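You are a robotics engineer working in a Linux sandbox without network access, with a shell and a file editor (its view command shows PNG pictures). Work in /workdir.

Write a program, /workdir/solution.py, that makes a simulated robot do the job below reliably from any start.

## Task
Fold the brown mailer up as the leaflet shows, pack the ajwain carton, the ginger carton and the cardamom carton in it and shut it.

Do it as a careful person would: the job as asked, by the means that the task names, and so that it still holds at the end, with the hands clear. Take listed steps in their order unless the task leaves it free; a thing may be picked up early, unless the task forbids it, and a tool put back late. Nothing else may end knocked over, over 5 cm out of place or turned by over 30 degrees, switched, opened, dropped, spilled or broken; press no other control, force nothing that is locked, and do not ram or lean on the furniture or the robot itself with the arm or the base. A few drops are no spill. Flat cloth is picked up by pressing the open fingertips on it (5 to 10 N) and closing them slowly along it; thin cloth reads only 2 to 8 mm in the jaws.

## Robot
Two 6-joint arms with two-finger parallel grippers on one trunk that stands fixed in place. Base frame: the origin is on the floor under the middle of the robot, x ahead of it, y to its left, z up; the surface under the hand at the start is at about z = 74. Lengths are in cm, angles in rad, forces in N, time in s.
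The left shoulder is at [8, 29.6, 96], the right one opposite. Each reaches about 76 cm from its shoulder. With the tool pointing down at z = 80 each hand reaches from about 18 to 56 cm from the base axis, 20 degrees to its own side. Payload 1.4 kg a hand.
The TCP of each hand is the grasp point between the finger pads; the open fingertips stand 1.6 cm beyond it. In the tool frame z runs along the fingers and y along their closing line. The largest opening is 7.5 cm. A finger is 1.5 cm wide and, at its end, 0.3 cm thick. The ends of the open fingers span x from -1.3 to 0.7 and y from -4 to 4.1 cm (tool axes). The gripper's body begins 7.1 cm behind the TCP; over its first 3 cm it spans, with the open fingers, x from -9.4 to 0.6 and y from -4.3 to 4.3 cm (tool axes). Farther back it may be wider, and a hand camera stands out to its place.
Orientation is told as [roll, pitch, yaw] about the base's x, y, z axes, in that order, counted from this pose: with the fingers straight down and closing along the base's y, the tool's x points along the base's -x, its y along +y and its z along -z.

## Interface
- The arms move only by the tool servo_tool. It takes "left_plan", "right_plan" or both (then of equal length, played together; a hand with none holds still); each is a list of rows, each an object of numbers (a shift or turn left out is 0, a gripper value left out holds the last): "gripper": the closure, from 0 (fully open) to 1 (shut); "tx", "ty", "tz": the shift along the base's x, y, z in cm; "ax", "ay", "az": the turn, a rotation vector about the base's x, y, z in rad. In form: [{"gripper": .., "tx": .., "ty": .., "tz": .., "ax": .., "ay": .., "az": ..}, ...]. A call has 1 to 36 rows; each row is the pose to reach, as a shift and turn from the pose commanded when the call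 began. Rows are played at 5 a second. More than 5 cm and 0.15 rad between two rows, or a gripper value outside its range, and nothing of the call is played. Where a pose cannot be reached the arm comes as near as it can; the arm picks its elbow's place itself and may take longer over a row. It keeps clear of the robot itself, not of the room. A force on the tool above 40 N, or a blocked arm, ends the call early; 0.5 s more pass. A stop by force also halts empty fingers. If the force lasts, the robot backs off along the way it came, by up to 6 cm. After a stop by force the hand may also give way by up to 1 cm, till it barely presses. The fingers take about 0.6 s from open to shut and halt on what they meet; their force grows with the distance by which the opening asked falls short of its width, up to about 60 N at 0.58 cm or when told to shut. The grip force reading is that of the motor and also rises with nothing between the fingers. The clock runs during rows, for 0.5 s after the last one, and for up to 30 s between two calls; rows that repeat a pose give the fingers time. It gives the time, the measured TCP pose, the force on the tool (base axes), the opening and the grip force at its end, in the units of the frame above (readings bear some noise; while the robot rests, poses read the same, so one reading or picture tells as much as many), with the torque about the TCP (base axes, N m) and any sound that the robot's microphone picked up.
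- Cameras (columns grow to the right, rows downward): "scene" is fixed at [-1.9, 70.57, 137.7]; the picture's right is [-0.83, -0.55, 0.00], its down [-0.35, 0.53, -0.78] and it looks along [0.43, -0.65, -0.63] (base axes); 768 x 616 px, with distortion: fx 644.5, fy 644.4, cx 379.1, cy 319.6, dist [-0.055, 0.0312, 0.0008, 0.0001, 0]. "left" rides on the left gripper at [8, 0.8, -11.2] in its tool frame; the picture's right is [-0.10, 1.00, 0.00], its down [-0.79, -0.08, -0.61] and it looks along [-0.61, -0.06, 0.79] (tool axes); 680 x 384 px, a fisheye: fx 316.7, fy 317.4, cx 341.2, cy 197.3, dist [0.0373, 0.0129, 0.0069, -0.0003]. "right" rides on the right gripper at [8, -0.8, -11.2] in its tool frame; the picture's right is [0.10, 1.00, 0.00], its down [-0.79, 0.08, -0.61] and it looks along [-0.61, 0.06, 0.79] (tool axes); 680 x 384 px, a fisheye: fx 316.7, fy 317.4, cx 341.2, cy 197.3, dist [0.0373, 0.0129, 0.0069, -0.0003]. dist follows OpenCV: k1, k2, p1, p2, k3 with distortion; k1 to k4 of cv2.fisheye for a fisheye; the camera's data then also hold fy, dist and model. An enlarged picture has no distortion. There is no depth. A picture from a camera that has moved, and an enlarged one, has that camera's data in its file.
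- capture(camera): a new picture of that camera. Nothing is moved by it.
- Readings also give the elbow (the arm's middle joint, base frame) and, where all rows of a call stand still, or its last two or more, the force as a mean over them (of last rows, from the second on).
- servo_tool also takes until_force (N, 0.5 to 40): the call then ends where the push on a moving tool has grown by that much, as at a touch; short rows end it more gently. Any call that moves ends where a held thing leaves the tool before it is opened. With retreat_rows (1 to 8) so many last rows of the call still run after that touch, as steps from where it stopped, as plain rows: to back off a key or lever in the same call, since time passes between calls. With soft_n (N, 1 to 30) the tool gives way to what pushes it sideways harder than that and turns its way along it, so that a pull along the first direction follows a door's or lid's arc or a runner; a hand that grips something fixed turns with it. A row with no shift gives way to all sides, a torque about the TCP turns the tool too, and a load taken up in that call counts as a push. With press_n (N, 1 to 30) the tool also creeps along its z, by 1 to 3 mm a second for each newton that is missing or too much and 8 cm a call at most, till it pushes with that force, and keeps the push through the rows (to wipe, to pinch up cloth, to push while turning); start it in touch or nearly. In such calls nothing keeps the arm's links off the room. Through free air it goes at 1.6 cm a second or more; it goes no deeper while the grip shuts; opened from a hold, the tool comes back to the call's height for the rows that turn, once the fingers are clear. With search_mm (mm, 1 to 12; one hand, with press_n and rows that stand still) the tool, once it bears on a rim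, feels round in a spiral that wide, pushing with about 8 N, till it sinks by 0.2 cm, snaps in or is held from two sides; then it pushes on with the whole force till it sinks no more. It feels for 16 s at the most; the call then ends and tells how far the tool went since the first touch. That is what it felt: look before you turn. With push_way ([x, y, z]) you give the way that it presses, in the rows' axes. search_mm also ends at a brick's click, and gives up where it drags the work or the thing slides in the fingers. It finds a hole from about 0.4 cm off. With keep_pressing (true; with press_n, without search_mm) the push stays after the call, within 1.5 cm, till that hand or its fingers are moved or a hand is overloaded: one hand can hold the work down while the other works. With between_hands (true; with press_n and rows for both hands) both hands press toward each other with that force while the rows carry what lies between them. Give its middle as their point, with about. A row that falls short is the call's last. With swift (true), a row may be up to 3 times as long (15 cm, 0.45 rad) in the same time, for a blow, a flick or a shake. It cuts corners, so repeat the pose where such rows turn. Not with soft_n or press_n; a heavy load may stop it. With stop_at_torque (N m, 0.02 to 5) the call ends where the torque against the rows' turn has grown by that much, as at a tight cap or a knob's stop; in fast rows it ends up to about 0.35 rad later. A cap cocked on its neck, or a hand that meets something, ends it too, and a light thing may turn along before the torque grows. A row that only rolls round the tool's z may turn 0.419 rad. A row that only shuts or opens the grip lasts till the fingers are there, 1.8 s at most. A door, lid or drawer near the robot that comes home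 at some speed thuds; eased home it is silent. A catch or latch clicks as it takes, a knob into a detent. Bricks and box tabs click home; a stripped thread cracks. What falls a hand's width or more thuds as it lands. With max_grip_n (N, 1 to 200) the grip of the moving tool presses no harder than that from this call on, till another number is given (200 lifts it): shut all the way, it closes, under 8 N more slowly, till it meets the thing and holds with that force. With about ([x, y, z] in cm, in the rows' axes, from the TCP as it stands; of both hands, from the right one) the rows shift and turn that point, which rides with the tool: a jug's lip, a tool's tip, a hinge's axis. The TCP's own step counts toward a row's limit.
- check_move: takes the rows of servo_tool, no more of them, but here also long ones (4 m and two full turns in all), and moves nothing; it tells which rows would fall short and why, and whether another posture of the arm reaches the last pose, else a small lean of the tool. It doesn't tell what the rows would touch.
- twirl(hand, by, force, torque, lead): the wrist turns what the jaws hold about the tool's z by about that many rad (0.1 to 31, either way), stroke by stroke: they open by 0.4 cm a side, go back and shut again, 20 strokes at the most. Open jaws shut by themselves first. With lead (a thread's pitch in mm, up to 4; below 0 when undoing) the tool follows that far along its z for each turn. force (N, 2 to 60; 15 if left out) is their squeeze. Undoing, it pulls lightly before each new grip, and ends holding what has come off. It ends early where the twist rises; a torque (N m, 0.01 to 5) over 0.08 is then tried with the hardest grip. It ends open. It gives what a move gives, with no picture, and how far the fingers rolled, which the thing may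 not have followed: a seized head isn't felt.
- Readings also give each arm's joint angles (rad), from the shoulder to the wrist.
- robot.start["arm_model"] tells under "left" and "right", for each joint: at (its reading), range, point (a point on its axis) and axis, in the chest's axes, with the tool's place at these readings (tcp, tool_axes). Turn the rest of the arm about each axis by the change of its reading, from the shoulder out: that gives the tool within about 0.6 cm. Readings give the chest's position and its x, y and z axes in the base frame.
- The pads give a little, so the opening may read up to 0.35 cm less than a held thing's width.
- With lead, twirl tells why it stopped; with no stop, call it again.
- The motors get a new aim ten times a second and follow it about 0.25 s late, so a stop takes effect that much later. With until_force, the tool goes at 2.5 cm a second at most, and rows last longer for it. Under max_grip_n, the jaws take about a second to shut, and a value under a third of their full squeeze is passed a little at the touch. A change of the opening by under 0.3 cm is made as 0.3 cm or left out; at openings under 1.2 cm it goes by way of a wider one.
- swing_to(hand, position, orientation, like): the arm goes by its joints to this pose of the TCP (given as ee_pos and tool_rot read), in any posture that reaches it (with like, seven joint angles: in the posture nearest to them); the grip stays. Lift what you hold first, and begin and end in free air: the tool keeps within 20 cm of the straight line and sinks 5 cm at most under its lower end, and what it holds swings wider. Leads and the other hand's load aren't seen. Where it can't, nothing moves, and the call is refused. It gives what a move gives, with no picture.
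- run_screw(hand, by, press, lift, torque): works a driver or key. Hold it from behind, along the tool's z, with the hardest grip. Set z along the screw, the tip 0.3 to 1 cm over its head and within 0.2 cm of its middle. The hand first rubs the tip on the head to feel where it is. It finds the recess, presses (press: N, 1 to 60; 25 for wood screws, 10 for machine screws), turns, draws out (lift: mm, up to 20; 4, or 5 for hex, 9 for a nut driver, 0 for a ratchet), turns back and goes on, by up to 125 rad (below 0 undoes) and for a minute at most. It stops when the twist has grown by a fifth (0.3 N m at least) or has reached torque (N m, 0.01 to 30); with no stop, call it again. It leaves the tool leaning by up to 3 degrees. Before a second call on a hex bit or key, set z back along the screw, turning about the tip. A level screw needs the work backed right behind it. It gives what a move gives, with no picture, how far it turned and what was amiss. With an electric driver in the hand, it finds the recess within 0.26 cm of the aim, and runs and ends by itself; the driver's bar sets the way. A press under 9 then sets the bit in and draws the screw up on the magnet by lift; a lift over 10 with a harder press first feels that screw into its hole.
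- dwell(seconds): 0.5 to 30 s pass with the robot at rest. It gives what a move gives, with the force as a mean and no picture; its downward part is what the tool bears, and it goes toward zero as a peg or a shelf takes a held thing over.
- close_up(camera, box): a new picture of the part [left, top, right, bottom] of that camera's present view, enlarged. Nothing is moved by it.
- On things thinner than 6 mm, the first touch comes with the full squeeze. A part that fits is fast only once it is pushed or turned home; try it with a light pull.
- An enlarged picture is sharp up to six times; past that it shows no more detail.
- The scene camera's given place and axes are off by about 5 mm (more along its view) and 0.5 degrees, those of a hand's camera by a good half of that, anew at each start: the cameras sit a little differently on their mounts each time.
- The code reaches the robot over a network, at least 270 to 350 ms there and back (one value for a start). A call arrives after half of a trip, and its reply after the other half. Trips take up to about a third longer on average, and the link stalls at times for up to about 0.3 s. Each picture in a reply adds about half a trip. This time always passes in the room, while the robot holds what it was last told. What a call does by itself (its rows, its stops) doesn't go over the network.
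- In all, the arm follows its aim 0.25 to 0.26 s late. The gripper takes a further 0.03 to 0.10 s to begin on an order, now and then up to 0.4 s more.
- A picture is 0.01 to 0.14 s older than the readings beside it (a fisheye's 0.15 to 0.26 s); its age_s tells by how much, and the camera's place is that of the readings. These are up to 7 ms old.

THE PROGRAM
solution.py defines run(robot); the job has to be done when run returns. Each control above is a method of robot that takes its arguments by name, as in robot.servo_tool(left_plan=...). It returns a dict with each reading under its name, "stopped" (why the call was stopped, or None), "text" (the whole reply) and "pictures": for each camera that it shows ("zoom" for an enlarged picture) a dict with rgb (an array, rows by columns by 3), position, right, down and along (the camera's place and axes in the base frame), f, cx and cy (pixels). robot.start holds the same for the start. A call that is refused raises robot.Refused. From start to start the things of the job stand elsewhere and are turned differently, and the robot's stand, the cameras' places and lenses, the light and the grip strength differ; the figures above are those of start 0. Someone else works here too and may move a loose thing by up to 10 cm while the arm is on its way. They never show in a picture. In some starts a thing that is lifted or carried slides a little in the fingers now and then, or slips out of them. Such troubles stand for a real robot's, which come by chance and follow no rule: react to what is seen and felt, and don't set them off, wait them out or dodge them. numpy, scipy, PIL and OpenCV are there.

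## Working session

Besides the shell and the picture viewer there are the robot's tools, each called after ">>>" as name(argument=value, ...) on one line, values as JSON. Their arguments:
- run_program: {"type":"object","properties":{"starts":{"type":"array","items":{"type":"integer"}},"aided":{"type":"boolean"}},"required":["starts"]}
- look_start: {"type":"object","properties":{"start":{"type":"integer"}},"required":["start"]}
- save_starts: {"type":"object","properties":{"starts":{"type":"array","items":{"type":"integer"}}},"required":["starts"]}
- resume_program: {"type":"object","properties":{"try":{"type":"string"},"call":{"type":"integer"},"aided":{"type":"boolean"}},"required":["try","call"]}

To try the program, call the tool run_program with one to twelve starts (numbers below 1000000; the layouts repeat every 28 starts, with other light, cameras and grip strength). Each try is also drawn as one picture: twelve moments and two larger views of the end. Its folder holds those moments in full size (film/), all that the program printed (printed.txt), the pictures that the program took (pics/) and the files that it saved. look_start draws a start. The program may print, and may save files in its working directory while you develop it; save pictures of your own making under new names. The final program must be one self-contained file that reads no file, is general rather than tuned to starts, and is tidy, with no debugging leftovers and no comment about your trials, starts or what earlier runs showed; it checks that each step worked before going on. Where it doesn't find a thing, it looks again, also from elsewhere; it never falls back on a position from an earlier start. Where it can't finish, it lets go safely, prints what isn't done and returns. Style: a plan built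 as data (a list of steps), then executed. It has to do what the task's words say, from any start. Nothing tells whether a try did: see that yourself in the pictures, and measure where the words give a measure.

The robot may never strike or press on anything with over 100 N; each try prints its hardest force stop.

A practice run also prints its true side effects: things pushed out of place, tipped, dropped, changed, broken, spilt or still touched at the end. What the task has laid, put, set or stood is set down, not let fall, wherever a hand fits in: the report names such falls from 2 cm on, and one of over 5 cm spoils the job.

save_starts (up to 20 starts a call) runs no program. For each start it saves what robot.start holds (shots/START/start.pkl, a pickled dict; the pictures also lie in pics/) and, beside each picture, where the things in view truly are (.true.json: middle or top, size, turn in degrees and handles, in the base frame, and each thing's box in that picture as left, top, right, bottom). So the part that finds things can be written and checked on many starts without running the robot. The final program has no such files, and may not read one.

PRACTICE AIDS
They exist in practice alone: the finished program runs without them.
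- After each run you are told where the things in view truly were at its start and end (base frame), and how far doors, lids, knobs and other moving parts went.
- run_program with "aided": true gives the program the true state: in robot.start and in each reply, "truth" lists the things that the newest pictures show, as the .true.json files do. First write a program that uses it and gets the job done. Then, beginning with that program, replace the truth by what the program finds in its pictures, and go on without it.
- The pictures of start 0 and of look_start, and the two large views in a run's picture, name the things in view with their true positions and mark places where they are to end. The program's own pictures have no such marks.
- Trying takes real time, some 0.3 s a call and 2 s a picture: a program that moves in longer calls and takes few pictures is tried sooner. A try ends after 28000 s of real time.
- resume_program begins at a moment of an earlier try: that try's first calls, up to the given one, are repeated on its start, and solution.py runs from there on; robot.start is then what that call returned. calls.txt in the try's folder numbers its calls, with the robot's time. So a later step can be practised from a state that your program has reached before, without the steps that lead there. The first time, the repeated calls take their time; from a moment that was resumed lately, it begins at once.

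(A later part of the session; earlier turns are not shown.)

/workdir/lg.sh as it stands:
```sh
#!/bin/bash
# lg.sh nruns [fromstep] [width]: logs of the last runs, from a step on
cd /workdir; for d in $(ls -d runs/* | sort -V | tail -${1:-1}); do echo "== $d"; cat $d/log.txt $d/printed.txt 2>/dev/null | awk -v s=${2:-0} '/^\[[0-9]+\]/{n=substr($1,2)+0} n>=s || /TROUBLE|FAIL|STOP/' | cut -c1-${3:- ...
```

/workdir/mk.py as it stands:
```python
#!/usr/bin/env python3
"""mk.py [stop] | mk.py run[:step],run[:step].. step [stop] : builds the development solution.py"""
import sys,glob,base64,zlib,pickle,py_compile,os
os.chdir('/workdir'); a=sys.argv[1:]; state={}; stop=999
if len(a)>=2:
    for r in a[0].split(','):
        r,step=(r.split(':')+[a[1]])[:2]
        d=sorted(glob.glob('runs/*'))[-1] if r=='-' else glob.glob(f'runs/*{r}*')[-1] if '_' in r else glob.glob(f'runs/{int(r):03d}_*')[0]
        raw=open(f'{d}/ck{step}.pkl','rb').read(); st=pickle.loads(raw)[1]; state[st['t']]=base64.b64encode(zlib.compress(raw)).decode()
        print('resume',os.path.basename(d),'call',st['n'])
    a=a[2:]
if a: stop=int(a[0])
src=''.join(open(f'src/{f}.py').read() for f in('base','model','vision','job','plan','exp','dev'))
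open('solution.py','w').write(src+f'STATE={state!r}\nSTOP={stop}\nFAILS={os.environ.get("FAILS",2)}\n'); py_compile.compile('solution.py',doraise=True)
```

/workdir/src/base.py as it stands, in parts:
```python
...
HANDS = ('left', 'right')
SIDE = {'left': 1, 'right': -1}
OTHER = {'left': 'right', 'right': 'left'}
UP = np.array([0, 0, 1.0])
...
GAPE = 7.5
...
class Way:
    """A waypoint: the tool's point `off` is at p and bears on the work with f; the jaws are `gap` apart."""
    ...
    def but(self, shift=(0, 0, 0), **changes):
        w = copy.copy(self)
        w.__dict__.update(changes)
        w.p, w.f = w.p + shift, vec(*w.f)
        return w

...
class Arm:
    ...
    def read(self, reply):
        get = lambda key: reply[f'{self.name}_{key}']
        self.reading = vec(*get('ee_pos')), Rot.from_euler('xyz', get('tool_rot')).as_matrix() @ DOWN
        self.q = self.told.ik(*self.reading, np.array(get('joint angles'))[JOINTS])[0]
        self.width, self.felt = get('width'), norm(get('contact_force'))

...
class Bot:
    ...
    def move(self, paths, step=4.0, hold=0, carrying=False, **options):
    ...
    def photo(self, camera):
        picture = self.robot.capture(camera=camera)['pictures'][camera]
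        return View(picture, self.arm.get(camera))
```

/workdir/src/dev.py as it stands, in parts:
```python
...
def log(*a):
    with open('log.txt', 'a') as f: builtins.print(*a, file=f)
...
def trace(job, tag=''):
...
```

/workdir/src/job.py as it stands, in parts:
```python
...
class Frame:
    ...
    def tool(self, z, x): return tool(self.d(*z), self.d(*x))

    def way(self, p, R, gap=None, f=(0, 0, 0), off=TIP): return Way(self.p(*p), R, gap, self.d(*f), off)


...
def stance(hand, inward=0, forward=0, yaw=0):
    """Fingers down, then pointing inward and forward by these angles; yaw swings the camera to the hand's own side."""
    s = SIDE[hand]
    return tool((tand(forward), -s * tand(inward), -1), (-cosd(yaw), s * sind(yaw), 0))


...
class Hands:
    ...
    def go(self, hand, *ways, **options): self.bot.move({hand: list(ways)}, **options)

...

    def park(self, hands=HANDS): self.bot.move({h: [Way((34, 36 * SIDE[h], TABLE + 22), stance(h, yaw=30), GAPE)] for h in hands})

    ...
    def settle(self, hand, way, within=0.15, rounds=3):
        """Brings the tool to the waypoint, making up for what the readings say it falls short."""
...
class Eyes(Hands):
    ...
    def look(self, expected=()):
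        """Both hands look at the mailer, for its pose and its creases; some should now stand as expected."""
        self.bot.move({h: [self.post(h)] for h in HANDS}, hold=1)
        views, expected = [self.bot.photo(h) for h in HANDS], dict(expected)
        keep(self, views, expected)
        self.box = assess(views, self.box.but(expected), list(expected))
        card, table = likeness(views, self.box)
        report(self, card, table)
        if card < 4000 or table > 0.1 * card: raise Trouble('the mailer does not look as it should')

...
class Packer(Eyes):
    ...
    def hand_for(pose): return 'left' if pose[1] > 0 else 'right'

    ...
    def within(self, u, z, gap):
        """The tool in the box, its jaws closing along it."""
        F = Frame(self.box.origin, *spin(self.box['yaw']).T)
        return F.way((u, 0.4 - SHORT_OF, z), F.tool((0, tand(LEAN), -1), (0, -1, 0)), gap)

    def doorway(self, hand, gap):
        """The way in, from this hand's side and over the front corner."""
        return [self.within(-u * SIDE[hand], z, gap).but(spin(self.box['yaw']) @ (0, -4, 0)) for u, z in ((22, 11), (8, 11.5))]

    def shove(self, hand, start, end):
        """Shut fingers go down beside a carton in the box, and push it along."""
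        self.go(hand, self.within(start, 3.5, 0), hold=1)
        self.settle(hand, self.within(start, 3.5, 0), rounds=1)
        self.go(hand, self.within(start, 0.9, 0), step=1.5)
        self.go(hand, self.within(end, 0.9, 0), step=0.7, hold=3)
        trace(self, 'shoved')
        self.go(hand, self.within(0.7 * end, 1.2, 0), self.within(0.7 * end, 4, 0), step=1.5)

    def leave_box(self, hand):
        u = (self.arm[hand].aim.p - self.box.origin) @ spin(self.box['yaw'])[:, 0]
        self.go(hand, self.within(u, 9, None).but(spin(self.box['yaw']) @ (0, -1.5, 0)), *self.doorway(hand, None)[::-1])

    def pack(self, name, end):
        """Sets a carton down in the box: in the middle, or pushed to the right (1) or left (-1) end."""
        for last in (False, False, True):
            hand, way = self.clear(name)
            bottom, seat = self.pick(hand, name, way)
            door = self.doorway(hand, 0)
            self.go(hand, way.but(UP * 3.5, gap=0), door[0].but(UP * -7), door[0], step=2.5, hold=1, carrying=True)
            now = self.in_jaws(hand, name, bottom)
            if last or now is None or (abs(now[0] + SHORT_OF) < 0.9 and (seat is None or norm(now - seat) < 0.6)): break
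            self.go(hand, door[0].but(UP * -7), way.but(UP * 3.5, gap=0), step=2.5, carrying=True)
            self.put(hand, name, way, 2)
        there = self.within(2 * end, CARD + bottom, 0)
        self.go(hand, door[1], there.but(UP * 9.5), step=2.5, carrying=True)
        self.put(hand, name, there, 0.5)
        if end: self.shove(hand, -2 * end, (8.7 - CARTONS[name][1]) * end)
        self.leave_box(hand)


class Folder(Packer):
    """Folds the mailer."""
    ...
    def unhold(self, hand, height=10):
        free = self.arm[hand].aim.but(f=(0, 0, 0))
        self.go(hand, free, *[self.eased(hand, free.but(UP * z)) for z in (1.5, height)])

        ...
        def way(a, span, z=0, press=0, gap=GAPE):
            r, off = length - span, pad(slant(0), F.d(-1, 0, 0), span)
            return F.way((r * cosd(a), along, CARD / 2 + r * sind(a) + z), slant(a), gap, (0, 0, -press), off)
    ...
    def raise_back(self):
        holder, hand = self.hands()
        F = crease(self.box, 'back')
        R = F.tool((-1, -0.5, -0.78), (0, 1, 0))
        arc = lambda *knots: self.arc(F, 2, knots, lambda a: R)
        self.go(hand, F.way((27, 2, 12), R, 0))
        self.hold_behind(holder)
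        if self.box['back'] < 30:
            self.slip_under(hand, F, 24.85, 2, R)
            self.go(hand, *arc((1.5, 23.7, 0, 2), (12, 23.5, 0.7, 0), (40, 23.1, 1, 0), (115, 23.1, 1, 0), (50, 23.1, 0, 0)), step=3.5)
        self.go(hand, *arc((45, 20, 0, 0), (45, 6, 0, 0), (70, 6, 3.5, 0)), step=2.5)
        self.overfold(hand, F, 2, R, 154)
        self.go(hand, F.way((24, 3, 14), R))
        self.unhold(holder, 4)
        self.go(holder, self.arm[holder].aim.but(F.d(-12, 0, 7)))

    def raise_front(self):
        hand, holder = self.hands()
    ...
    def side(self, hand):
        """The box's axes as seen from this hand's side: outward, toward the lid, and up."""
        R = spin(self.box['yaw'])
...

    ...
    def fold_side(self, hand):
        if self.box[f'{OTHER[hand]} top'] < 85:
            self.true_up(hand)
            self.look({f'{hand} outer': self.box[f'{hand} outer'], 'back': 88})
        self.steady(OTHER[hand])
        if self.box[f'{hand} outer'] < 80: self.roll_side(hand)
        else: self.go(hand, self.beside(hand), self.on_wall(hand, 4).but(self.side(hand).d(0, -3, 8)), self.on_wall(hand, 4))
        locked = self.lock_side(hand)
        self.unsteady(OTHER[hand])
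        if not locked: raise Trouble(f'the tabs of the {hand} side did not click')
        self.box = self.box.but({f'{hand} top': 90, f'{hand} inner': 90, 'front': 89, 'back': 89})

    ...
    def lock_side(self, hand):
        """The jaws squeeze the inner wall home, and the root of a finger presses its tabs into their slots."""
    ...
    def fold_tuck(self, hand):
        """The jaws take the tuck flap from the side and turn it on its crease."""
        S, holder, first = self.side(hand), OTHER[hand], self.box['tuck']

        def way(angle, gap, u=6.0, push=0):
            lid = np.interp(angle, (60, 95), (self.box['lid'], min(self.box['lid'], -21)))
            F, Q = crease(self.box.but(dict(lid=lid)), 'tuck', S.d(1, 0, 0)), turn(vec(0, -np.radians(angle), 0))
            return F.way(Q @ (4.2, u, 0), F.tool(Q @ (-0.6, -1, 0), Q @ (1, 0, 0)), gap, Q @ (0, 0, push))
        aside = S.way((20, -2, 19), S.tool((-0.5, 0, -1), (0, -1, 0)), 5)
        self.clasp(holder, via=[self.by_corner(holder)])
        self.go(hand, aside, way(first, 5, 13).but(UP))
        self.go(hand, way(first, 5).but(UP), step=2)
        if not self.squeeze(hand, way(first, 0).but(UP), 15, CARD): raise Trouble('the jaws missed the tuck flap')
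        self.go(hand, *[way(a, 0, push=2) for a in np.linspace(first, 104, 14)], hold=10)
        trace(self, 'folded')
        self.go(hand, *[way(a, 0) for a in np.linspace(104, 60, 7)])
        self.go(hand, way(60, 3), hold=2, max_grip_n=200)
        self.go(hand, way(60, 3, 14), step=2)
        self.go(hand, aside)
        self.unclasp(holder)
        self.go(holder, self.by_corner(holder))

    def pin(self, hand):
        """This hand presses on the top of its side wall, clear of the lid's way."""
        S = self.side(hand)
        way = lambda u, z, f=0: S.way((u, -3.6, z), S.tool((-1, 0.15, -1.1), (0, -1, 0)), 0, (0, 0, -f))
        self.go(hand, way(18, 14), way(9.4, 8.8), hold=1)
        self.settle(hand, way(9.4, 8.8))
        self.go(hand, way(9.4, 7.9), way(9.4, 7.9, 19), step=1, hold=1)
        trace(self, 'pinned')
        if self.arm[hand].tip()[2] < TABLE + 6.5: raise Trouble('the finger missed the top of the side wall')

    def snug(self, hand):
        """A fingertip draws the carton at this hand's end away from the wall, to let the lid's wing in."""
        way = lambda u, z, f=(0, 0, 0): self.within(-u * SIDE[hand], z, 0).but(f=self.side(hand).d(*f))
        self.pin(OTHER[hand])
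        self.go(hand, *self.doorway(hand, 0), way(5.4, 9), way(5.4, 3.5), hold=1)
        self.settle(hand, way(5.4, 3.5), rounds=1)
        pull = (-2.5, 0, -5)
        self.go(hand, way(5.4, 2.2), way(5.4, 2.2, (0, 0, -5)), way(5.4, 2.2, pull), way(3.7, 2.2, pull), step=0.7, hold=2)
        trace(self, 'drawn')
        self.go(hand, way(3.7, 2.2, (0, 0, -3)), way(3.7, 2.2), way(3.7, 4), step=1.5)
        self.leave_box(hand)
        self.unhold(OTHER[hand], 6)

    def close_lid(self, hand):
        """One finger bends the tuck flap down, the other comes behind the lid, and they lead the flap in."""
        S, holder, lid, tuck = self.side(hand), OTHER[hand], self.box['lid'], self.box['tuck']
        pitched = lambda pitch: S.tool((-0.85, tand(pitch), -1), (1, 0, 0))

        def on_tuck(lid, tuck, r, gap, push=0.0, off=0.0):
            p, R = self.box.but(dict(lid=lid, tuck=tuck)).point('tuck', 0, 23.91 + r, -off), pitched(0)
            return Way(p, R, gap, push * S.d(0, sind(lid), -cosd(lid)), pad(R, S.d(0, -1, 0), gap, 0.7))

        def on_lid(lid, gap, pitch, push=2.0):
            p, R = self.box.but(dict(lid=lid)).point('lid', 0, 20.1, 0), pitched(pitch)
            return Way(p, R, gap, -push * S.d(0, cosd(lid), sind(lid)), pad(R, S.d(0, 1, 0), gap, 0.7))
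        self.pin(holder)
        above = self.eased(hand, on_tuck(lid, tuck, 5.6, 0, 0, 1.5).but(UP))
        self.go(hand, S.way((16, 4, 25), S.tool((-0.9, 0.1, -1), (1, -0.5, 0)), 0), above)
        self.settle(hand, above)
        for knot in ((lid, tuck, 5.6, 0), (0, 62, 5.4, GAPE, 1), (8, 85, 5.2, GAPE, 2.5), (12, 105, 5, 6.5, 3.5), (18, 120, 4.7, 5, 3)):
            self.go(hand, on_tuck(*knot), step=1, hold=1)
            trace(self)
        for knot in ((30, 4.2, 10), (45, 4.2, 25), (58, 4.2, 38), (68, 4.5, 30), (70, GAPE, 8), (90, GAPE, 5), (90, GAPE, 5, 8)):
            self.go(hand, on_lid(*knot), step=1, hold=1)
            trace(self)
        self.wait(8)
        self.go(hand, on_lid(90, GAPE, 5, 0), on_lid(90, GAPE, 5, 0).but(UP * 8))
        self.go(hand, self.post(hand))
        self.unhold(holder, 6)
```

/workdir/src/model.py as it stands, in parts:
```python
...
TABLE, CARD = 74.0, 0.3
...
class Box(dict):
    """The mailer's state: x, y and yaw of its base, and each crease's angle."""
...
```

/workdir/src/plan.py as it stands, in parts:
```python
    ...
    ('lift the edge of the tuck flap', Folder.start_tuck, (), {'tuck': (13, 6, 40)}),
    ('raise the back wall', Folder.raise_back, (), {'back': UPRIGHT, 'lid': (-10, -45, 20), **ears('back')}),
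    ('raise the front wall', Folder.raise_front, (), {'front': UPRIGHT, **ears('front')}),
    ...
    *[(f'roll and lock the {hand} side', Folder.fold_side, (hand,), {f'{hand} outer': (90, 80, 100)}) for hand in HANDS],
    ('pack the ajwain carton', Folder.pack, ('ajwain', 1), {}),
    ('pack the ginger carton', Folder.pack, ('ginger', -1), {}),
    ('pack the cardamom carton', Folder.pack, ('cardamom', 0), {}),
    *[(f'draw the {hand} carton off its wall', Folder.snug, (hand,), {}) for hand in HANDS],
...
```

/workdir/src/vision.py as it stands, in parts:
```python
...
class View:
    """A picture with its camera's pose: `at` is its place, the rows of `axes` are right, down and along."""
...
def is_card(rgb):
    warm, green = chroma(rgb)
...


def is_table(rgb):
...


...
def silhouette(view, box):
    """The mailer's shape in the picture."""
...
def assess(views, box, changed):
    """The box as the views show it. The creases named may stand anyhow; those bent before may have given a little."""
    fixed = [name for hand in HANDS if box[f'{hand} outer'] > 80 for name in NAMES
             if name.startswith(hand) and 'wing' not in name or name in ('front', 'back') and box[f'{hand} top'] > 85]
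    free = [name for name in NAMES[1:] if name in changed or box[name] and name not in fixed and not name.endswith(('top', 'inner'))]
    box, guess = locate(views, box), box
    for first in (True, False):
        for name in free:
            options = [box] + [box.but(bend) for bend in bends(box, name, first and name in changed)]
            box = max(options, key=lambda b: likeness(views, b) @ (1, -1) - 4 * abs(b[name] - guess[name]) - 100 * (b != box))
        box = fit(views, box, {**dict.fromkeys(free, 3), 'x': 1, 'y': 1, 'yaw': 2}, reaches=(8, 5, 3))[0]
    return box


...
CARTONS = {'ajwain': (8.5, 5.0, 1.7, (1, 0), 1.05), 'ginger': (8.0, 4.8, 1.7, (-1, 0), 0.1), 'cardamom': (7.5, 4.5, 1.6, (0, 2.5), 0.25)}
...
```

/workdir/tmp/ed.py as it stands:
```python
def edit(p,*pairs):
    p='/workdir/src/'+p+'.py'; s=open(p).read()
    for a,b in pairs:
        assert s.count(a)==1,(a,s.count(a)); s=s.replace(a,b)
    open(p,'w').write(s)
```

>>> resume_program(try="089_start5", call=316, aided=true)

```text
start 5: the program ran to its end; ended at 1193 s after 232 calls; force stops 1, the hardest at 40 N; side effects: mailer front is still touched; picture: runs/095_start5/film.png
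truly, at the start (base frame, cm): brown mailer middle [40.6, 1.7, 74.1], turned -111.0 degrees; ajwain carton middle [35.4, 27.9, 74.8], turned 58.0 degrees; brown mailer inside top [41.0, 1.6, 74.3], turned -111.0 degrees; ginger carton middle [48.4, 36.1, 74.8], turned 94.0 degrees; cardamom carton middle [43.6, -29.1, 74.8], turned -123.0 degrees; brown mailer left front ear middle [36.5, 16.2, 74.1], turned to -0.0 degrees (shut 90.0, open 0.0); brown mailer left wall top middle [47.0, 18.0, 74.1], turned to 0.0 degrees (shut 90.0, open 0.0); brown mailer left outer wall middle [45.5, 14.3, 74.1], turned to -0.0 degrees (shut 90.0, open 0.0); brown mailer left inner wall middle [48.4, 21.6, 74.1], turned to 0.0 degrees (shut 90.0, open 0.0); brown mailer front wall middle [32.0, 5.1, 74.1], turned to -0.0 degrees (shut 90.0, open 0.0); brown mailer left back ear middle [53.5, 9.6, 74.1], turned to 0.0 degrees (shut 90.0, open 0.0); brown mailer right inner wall middle [32.8, -18.2, 74.1], turned to 0.0 degrees (shut 90.0, open 0.0); brown mailer right front ear middle [27.7, -6.2, 74.1], turned to -0.0 degrees (shut 90.0, open 0.0); brown mailer back wall middle [49.3, -1.7, 74.1], turned to -0.0 degrees (shut 90.0, open 0.0); brown mailer right wall top middle [34.3, -14.6, 74.1], turned to 0.0 degrees (shut 90.0, open 0.0); brown mailer right outer wall middle [35.7, -10.9, 74.1], turned to -0.0 degrees (shut 90.0, open 0.0)
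truly, at the end (base frame, cm): brown mailer middle [38.9, 0.0, 74.2], turned -90.0 degrees; ajwain carton middle [40.0, -5.5, 75.2], turned 4.0 degrees; brown mailer inside top [39.3, 0.0, 74.3], turned -90.0 degrees; ginger carton middle [40.1, 4.5, 75.2], turned 3.0 degrees; cardamom carton middle [40.4, -0.3, 75.1], turned -179.0 degrees; brown mailer front wall middle [33.3, 0.0, 77.8], turned to 90.6 degrees (shut 90.0, open 0.0); brown mailer left wall top middle [38.9, 9.5, 81.5], turned to 83.1 degrees (shut 90.0, open 0.0); brown mailer left inner wall middle [38.9, 9.2, 77.9], turned to 96.3 degrees (shut 90.0, open 0.0); brown mailer left outer wall middle [38.8, 9.9, 77.8], turned to 89.7 degrees (shut 90.0, open 0.0); brown mailer back wall middle [44.6, 0.0, 77.8], turned to 89.4 degrees (shut 90.0, open 0.0); brown mailer left lid wing middle [43.1, 8.5, 87.3], turned to 95.2 degrees (shut 90.0, open 0.0); brown mailer lid middle [45.8, 0.1, 86.8], turned to -11.8 degrees (shut 90.0, open 0.0); brown mailer right inner wall middle [39.0, -9.1, 77.9], turned to 89.0 degrees (shut 90.0, open 0.0); brown mailer right wall top middle [39.0, -9.5, 81.4], turned to 90.4 degrees (shut 90.0, open 0.0); brown mailer right outer wall middle [39.0, -9.8, 77.8], turned to 89.6 degrees (shut 90.0, open 0.0); brown mailer right lid wing middle [43.2, -8.6, 87.4], turned to 92.0 degrees (shut 90.0, open 0.0)
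truly, parts that move: brown mailer left front ear turns from 90 (shut) to 0 (open) degrees: -0 at the start, -0 to 91.1 on the way, 89.5 at the end; brown mailer left wall top turns from 90 (shut) to 0 (open) degrees: 0 at the start, 0 to 99.4 on the way, 83.1 at the end; brown mailer left outer wall turns from 90 (shut) to 0 (open) degrees: -0 at the start, -0 to 90.3 on the way, 89.7 at the end; brown mailer left inner wall turns from 90 (shut) to 0 (open) degrees: 0 at the start, 0 to 107.1 on the way, 96.3 at the end; brown mailer front wall turns from 90 (shut) to 0 (open) degrees: -0 at the start, -0 to 90.8 on the way, 90.6 at the end; brown mailer left back ear turns from 90 (shut) to 0 (open) degrees: 0 at the start, 0 to 90.1 on the way, 89.5 at the end; brown mailer right inner wall turns from 90 (shut) to 0 (open) degrees: 0 at the start, 0 to 106.7 on the way, 89 at the end; brown mailer right front ear turns from 90 (shut) to 0 (open) degrees: -0 at the start, -0 to 91.7 on the way, 89.5 at the end
```

```bash
cd /workdir && ./lg.sh 1 16 170 | grep -v 'every row'
```

```text
== runs/095_start5
[16] roll and lock the left side call 316 t=683
  holding right 26
  nudged B=89 Lid=-16 lw=9 |l -9.8,6.2,9.3 e0,0.2,-0.5 P-1,-2,0 |r 5.4,-0.7,0.7 P-0,0,-24
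  look15 40.8,0.0,-91 leak0.1 err 0.2,-0.1,0.2 lbe:83/89 rbe:85/91
  holding right 26
  up M-0.1,-0.2 y-0 lo=90 lt=14 li=12 lw=1 |l -7.9,3.0,13.6 P2,1,-2
  rolled M-0.1,-0.1 y-0 lt=99 li=61 |l -7.6,3.7,3.5 e0,0.9,0.9 P1,0,-3
STOP stopped in row 4 (right hand): the force on the tool passed its limit at 40 N (the readings are from after the stop); the commanded pose is now the me
TROUBLE a move ended early: stopped in row 4 (right hand): the force on the tool passed its limit at 40 N (the readings are from after the stop); the commanded pose is no
  fail M0,0.0 y1 F=88 B=88 lfe=90 lt=73 li=107 |l -9.6,3.5,3.6 P0,-0,0
  look16 40.9,0.1,-90 leak0.2 err 0.2,0.0,-0.1 Lid:-11/-15 lbe:80/90 lt:70/79 li:110/100 rfe:88/92 rbe:84/91
  holding right 28
  nudged M0.0,-0.2 y0 B=90 lt=80 li=99 lw=6 |l -9.6,6.1,9.5 P-5,-7,2 |r 5.6,-1.3,0.4 e0.3,-0.6,0.0 P-0,1,-24
  look17 40.9,0.0,-90 leak0.3 err 0.1,0,-0.2 Lid:-8/-15 lbe:80/90 lt:70/80 li:110/99 rbe:84/91
  holding right 28
   TEXT heard: click, click
  pressed 16 o90.3 t90.4 i89.6 F88.1 B90.3 19 28
  home o90.3 t90.7 i89.6 F88.1 B90.3
  look18 40.7,0.1,-90 leak0.3 err -0.1,0.0,-0.1 Lid:-32/-15 lbe:80/90 rbe:84/91
  end M0.0,0.1 y0 Lid=-15 lt=90 li=90 lw=1
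[17] roll and lock the right side call 378 t=835
  holding left 23
  up ro=90 rt=14 ri=12 |l -4.9,-0.8,0.5 e0.4,-0.1,0.1 P-1,-0,-22 |r 8.1,2.3,13.1 e0.3,-0.5,-0.5 P-5,4,-3
  rolled rfe=90 rbe=90 rt=95 ri=66 |r 7.6,3.2,3.3 e0.1,0.4,0.7 P-1,2,-4
   TEXT heard: click, click
  pressed 16 o90.3 t91.0 i88.9 F89.2 B89.2 25 24
  home o90.3 t91.0 i88.9 F89.3 B89.2
  look19 40.9,0.1,-90 leak0.3 err 0.1,0,-0.1 Lid:-27/-15 lbe:80/90 rbe:84/90
  end M0,-0.1 y0 F=89 B=89 rt=90 ri=89
[18] pack the ajwain carton call 403 t=888
  saw ajwain [38.2 46.  -0.4] err -0.4,0.3,-0
  squeezed 4.93 |l -46.1,-3.5,0.6 P-1,0,-1
  in jaws [ 0.7  0.1 -0.4] 4.9
  in jaws [0.7 0.1 0.4] 4.9
  put ajw(2.1,0.3,1.2,0 tilt1) |l 1.9,-0.6,1.0 P-1,-0,1
  shoved M1.2,0.2 y0 ajw(5.4,0.7,1.1,6) |l 3.8,-0.5,1.1 P-0,0,-1
  look20 41.2,-1.2,-90 leak0.1 err 0.2,-0.2,0.2 Lid:-22/-15 lbe:80/90 rbe:84/90
  end M-0.2,-0.2 y-0 ajw(5.4,0.8,1.1,6)
[19] pack the ginger carton call 432 t=936
  saw ginger [51.9 45.9  0. ] err -0.4,0.4,0
  squeezed 4.81 |l -47.2,9.7,0.4 P-0,-0,-0
  in jaws [1.1 0.1 0.4] 4.72
  in jaws [1.1 0.  0.4] 4.72
  put gin(-1.7,0.7,1.2,0) |l -2.0,-0.7,0.7 e0.2,-0.4,-0.3 P-1,-0,1
  shoved M-0.7,-0.1 y-0 ajw(5.5,0.7,1.1,5) gin(-4.8,1.0,1.1,-6) |l -2.9,-0.5,0.9 e1.0,0.1,0 P-2,-0,1
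  look21 41.2,-0.6,-90 leak3.9 err 0.1,-0.1,-0.1 Lid:-25/-15 lbe:80/90 rbe:84/90
  end M-0.1,-0.1 y0
[20] pack the cardamom carton call 461 t=984
  saw cardamom [ 37.5 -45.9  -0.4] err -0.4,-0.4,-0
  squeezed 4.41 |r 45.4,-4.4,0.4 P-1,0,2
  in jaws [ 0.7 -0.   0.4] 4.41
  in jaws [0.8 0.  0. ] 4.41
  put ajw(5.5,0.8,1.1,5) gin(-5.2,1.0,1.1,-4) car(-0.1,0.9,1.5,1 tilt6) |r 0.0,-0.6,1.0 e0.4,-0.7,-0.3 P0,0,-0
  look22 41.3,-0.6,-90 leak2.6 err 0.1,0,-0.1 Lid:-21/-16 lbe:80/90 rbe:84/90
  end M0,-0.1 y0 ajw(5.4,0.7,1.1,5) gin(-5.5,1.0,1.1,-5) car(-0.1,0.9,1.1,0)
[21] draw the left carton off its wall call 486 t=1025
  pinned M0,-0.1 y-1 Lid=-18 ajw(5.4,0.8,1.1,6) gin(-5.5,0.9,1.2,-4) car(-0.1,0.9,1.1,1) |r 9.4,-4.1,7.9 e0,-0.5,0 P-1,0,-21
  drawn gin(-4.8,0.9,1.1,-2) car(0,0.9,1.1,0) |l -3.5,-0.6,2.3 P2,-0,-5
  look23 41.3,-0.5,-90 leak2.8 err 0.1,0.0,0.8 lbe:80/90 rbe:84/90
  end M0.0,-0.1 y-1
[22] draw the right carton off its wall call 500 t=1057
  pinned lt=94 li=86 ajw(5.4,0.8,1.2,6) |l -9.0,-3.5,7.8 e0.4,0.1,-0.1 P-2,-1,-19
  drawn ajw(5.2,0.8,1.1,6) |r 5.1,-1.1,2.3 e1.4,-0.5,0.1 P-4,1,-7
  look24 38.8,0.2,-88 leak2.9 err 0.1,-0.1,-0.2 Lid:-13/-18 Tk:-16/12 lbe:80/90 lt:90/83 li:90/96 rbe:84/90
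  end M-0.1,-0.1 y0 lt=83 li=96 ajw(5.5,1.0,1.1,3) gin(-4.5,1.3,1.1,2) car(0.4,1.5,1.1,0)
[23] fold the left lid wing call 512 t=1086
  squeezed 0.25 M-0.1,-0.3 y-1 Lid=-15 ajw(5.5,1.0,1.2,3) gin(-4.5,1.2,1.2,3) |l -19.3,1.2,14.8 e0.4,-0.2,-0.5 P-4,-3,3 |r 4.3,-6.2,4.7 e0.3,-0.5,-0.6 P2,-1,7
  creased 2.16 M0.2,-0.4 y-2 F=90 lw=159 ajw(5.5,1.1,1.1,3) gin(-4.4,1.2,1.1,3) car(0.4,1.6,1.1,1) |l -4.2,5.1,13.7 e0.0,-0.1,-0.6 P-2,-2,1
  look25 38.5,-0.2,-90 leak3.5 err 0.2,-0.2,-0.5 Tk:-16/12 lbe:80/90 lt:90/83 li:90/96 lw:91/95 rbe:84/90
  end M-0.2,-0.2 y0 Lid=-13 lw=95 gin(-4.5,1.3,1.1,2) car(0.3,1.6,1.1,0)
[24] fold the right lid wing call 528 t=1135
  squeezed 0.25 M-0.2,-0.1 y-1 ajw(5.5,1.1,1.2,4) gin(-4.5,1.2,1.2,3) car(0.3,1.5,1.1,1) |l -3.8,-5.7,5.1 P0,1,-0 |r 20.0,0.5,14.3 e0.2,-0.7,-0.8 P-3,0,-1
  creased 2.29 M-0.3,-0.2 y-1 rw=154 car(0.4,1.5,1.1,1) |l -3.9,-5.9,5.1 P1,1,-1 |r 4.9,4.5,13.2 e0.7,-0.5,-1.1 P-2,-1,-1
  look26 38.4,0.0,-90 leak2.9 err 0.0,0,0.6 Tk:-28/12 lbe:80/90 lt:90/83 li:90/96 lw:90/95 rbe:84/90
  end M0,0 y-1 rw=92 ajw(5.5,1.1,1.1,4) gin(-4.5,1.2,1.1,3) car(0.3,1.5,1.1,1)
[25] fold the tuck flap call 544 t=1184
  squeezed 0.27 ajw(5.5,1.1,1.2,4) gin(-4.5,1.2,1.2,3) |l -3.6,-5.7,5.3 e0.4,0,0 P-0,1,-0
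TROUBLE the right hand cannot reach [ 46. -15.  96.]
  fail
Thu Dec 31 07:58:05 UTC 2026
```

```bash
cd /workdir && cat tmp/lk.py; cat > tmp/ov.py <<'E'
# ov.py run look[,look] : overlay of estimate (red) and truth (green)
import sys,pickle,glob
exec(''.join(open(f'/workdir/src/{f}.py').read() for f in('base','model','vision')))
def load(f):
    d=pickle.load(open(f,'rb')); vs=[]
    for w in d['views']:
        v=View.__new__(View); v.at,v.axes,v.lens=w['at'],w['axes'],w['lens']; v.rgb=cv2.imdecode(w['png'],1); v.kinds=is_card(v.rgb),is_table(v.rgb); vs.append(v)
    return d,vs
def mk(d): b=Box(); b.update(d); return b
if __name__=='__main__':
  rows=[]
  for n in sys.argv[2].split(','):
    d,vs=load(glob.glob(f'runs/{sys.argv[1]}*/look{int(n):02d}.pkl')[0]); row=[]
    for v in vs:
        im=(255*(v.rgb[...,::-1]/255.)**0.75).astype('u1').copy()
        if d['true']:
            c,_=cv2.findContours(silhouette(v,mk(d['true'])).astype('u1'),0,1); cv2.drawContours(im,c,-1,(0,255,0),1)
        row.append(im)
    rows.append(np.hstack(row))
  cv2.imwrite('tmp/a.jpg',np.vstack(rows))
E
python3 tmp/ov.py 095 26
```

```text
"""lk.py runpattern...: chain the saved looks through assess"""
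import sys,glob,pickle,time,os
exec(''.join(open(f'/workdir/src/{f}.py').read() for f in('base','model','vision')))
SH={'front':'F','back':'B','lid':'L','tuck':'Tk'}
for n in NAMES[5:]: SH[n]=''.join(w[0] for w in n.split())
def load(f):
    d=pickle.load(open(f,'rb')); vs=[]
    for v in d['views']:
        x=View.__new__(View); x.at,x.axes,x.lens=v['at'],v['axes'],v['lens']; x.rgb=cv2.imdecode(v['png'],1); x.kinds=is_card(x.rgb),is_table(x.rgb); vs.append(x)
    return d,vs
if __name__=='__main__':
  for r in sum([sorted(glob.glob(f'/workdir/runs/{p}*')) for p in sys.argv[1:]],[]):
    prev=None
    for f in sorted(glob.glob(r+'/look*.pkl')):
        d,vs=load(f); box=Box(); box.update(prev or d['box']); box.update({k:d['box'][k] for k in('x','y','yaw')}); ex=dict(d['expected']); t=d['true']
        if os.environ.get('OLD'):
            if 'back' in ex and 'lid' in ex: ex.update({'left back ear':-25,'right back ear':-25,'lid':-10})
            if list(ex)==['front'] and ex['front']>50: ex.update({'left front ear':-20,'right front ear':-20,'back':80})
        t0=time.time(); e=prev=assess(vs,box.but(ex),list(ex)); c,tb=likeness(vs,e)
        print(r[-7:],f[-6:-4],f"{time.time()-t0:.1f}s leak{100*tb/c:.1f} err {e['x']-t['x']:.1f},{e['y']-t['y']:.1f},{wrap(e['yaw']-t['yaw']):.1f}",*[f'{s}:{e[k]:.0f}/{t[k]:.0f}' for k,s in SH.items() if abs(e[k]-t[k])>3.5])
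```

View /workdir/tmp/a.jpg

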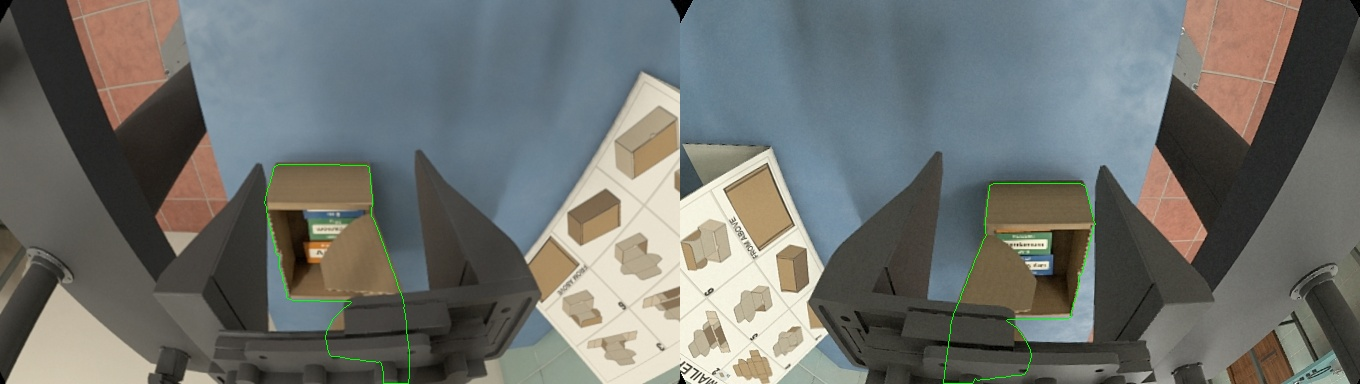

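```bash
cd /workdir && python3 - <<'E'
import sys,re; sys.path.insert(0,'tmp')
from ed import edit
edit('vision',
("box[name] and name not in fixed and not name.endswith(('top', 'inner'))]","box[name] and name not in fixed and not name.endswith(('top', 'inner', 'lid', 'tuck'))]"))
edit('job',
("""        self.bot.move({h: [self.post(h)] for h in HANDS}, hold=1)
        views, expected = [self.bot.photo(h) for h in HANDS], dict(expected)
""","""        views, expected = [], dict(expected)
        for post in [self.perch] * ('lid' in expected) + [self.post]:
            self.bot.move({h: [post(h)] for h in HANDS}, hold=1)
            views += [self.bot.photo(h) for h in HANDS]
"""),
("""    def park(self, hands=HANDS)""","""    def perch(self, hand):
        \"\"\"From where a hand sees the raised lid.\"\"\"
        return Way((39, 19 * SIDE[hand], TABLE + 31), stance(hand, 14, 10, 85), GAPE)

    def park(self, hands=HANDS)"""),
("""        self.go(holder, self.arm[holder].aim.but(F.d(-12, 0, 7)))
""","""        self.go(holder, self.arm[holder].aim.but(F.d(-12, 0, 7)))
        self.box['lid'] = -14
"""),
("""        locked = self.lock_side(hand)
""","""        self.go(OTHER[hand], self.arm[OTHER[hand]].aim.but(f=-9 * UP))
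        locked = self.lock_side(hand)
"""),
("""    def shove(self, hand, start, end):
        \"\"\"Shut fingers go down beside a carton in the box, and push it along.\"\"\"
""","""    def shove(self, hand, start, end, gap=0):
        \"\"\"Shut fingers go down beside a carton in the box, and push it along as they move and open.\"\"\"
"""),
("""        self.go(hand, self.within(end, 0.9, 0), step=0.7, hold=3)
        trace(self, 'shoved')
        self.go(hand, self.within(0.7 * end, 1.2, 0), self.within(0.7 * end, 4, 0), step=1.5)
""","""        self.go(hand, self.within(end, 0.9, 0), step=0.7, hold=1)
        self.settle(hand, self.within(end, 0.9, 0), 0.3, 2)
        if gap: self.go(hand, *[self.arm[hand].aim.but(gap=g) for g in np.linspace(1.5, gap, 10)], hold=4)
        trace(self, 'shoved')
        self.go(hand, self.within(0.7 * end, 1.2, 0), self.within(0.7 * end, 4, 0), step=1.5, hold=2)
"""),
("""    def pack(self, name, end):
        \"\"\"Sets a carton down in the box: in the middle, or pushed to the right (1) or left (-1) end.\"\"\"
""","""    def make_room(self):
        \"\"\"The jaws part the two cartons in the box, for the third.\"\"\"
        hand = self.hand_for(self.cartons['cardamom'])
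        self.go(hand, *self.doorway(hand, 0), self.within(1.4, 10, 0))
        self.shove(hand, 1.4, 0, 6.8)
        self.leave_box(hand)

    def pack(self, name, u, pushed_to=None):
        \"\"\"Sets a carton down in the box, so far along it.\"\"\"
"""),
("self.within(2 * end, CARD + bottom, 0)","self.within(u, CARD + bottom, 0)"),
("if end: self.shove(hand, -2 * end, (8.7 - CARTONS[name][1]) * end)","if pushed_to: self.shove(hand, u - 4, pushed_to - CARTONS[name][1] / 2 - 0.5)"),
("""    def pin(self, hand):
""","""    def pin(self, hand, lean=0.15):
"""),
("S.tool((-1, 0.15, -1.1)","S.tool((-1, lean, -1.1)"),
("""    def snug(self, hand):
""","""    def unpin(self, hand):
        self.unhold(hand, 3)
        self.go(hand, self.arm[hand].aim.but(self.side(hand).d(9, -2, 4)))

    def snug(self, hand):
"""),
("        self.pin(OTHER[hand])\n","        self.pin(OTHER[hand], 0.4)\n"),
("""        trace(self, 'drawn')
        self.go(hand, way(3.7, 2.2, (0, 0, -3)), way(3.7, 2.2), way(3.7, 4), step=1.5)
        self.leave_box(hand)
        self.unhold(OTHER[hand], 6)
""","""        self.settle(hand, way(3.7, 2.2, pull), 0.35, 2)
        trace(self, 'drawn')
        self.go(hand, way(3.7, 2.2, (0, 0, -3)), way(3.7, 2.2), way(3.7, 4), step=1.5)
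        self.leave_box(hand)
        trace(self)
        self.unpin(OTHER[hand])
        trace(self)
"""),
("""        self.go(hand, self.post(hand))
        self.unhold(holder, 6)""","""        self.go(hand, self.post(hand))
        self.unpin(holder)"""),
("""        trace(self, 'folded')
""","""        trace(self, 'folded')
        self.box['lid'] = -14
"""))
edit('job',("""        trace(self, 'folded')
        self.box['lid'] = -14
""","""        trace(self, 'folded')
"""))
edit('plan',
("""('ajwain', 1)""","('ajwain', 2.0, 6.7)"),("('ginger', -1), {}),\n","('ginger', -2.3), {}),\n    ('make room for the third carton', Folder.make_room, (), {}),\n"),
("'lid': (-10, -45, 20), **ears","**ears"))
E
FAILS=1 ./mk.py; ./dry.py 5 24; cat dryall.sh
```

```text
5 last 27 998s ajw[36 46] gin[54 46] car[ 38 -46]
24 last 27 957s car[ 36 -46]
#!/bin/bash
cd /workdir; ./dry.py $(seq 0 13) > tmp/d1.txt 2>&1 & ./dry.py $(seq 14 27) > tmp/d2.txt 2>&1; wait; cat tmp/d1.txt tmp/d2.txt | grep -v "(.24., .right.) (0.01" | grep -v -E "last 25 [0-9]+s( [a-z]{3}\[[ 0-9-]*\])* $" | cut -c1-170
```

```bash
cd /workdir && cat > sm.sh <<'E'
#!/bin/bash
# sm.sh nruns : troubles and last step of the last runs
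cd /workdir; for d in $(ls -d runs/* | sort -V | tail -${1:-1}); do echo "== $(basename $d) $(grep '^\[' $d/log.txt | tail -1 | cut -c1-70) $(grep -c DONE $d/log.txt)"; awk '/^\[[0-9]+\]/{n=$1} /^(TROUBLE|FAIL|Trace|  File|[A-Za-z]*Error)|thud/{print " ",n,$0}' $d/log.txt | cut -c1-${2:-130}; cat $d/printed.txt 2>/dev/null | cut -c1-150 | head -5; done; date
E
chmod +x sm.sh; sed -i 's/last 25/last 27/' dryall.sh; FAILS=3 ./mk.py
```

```text
(no output)
```

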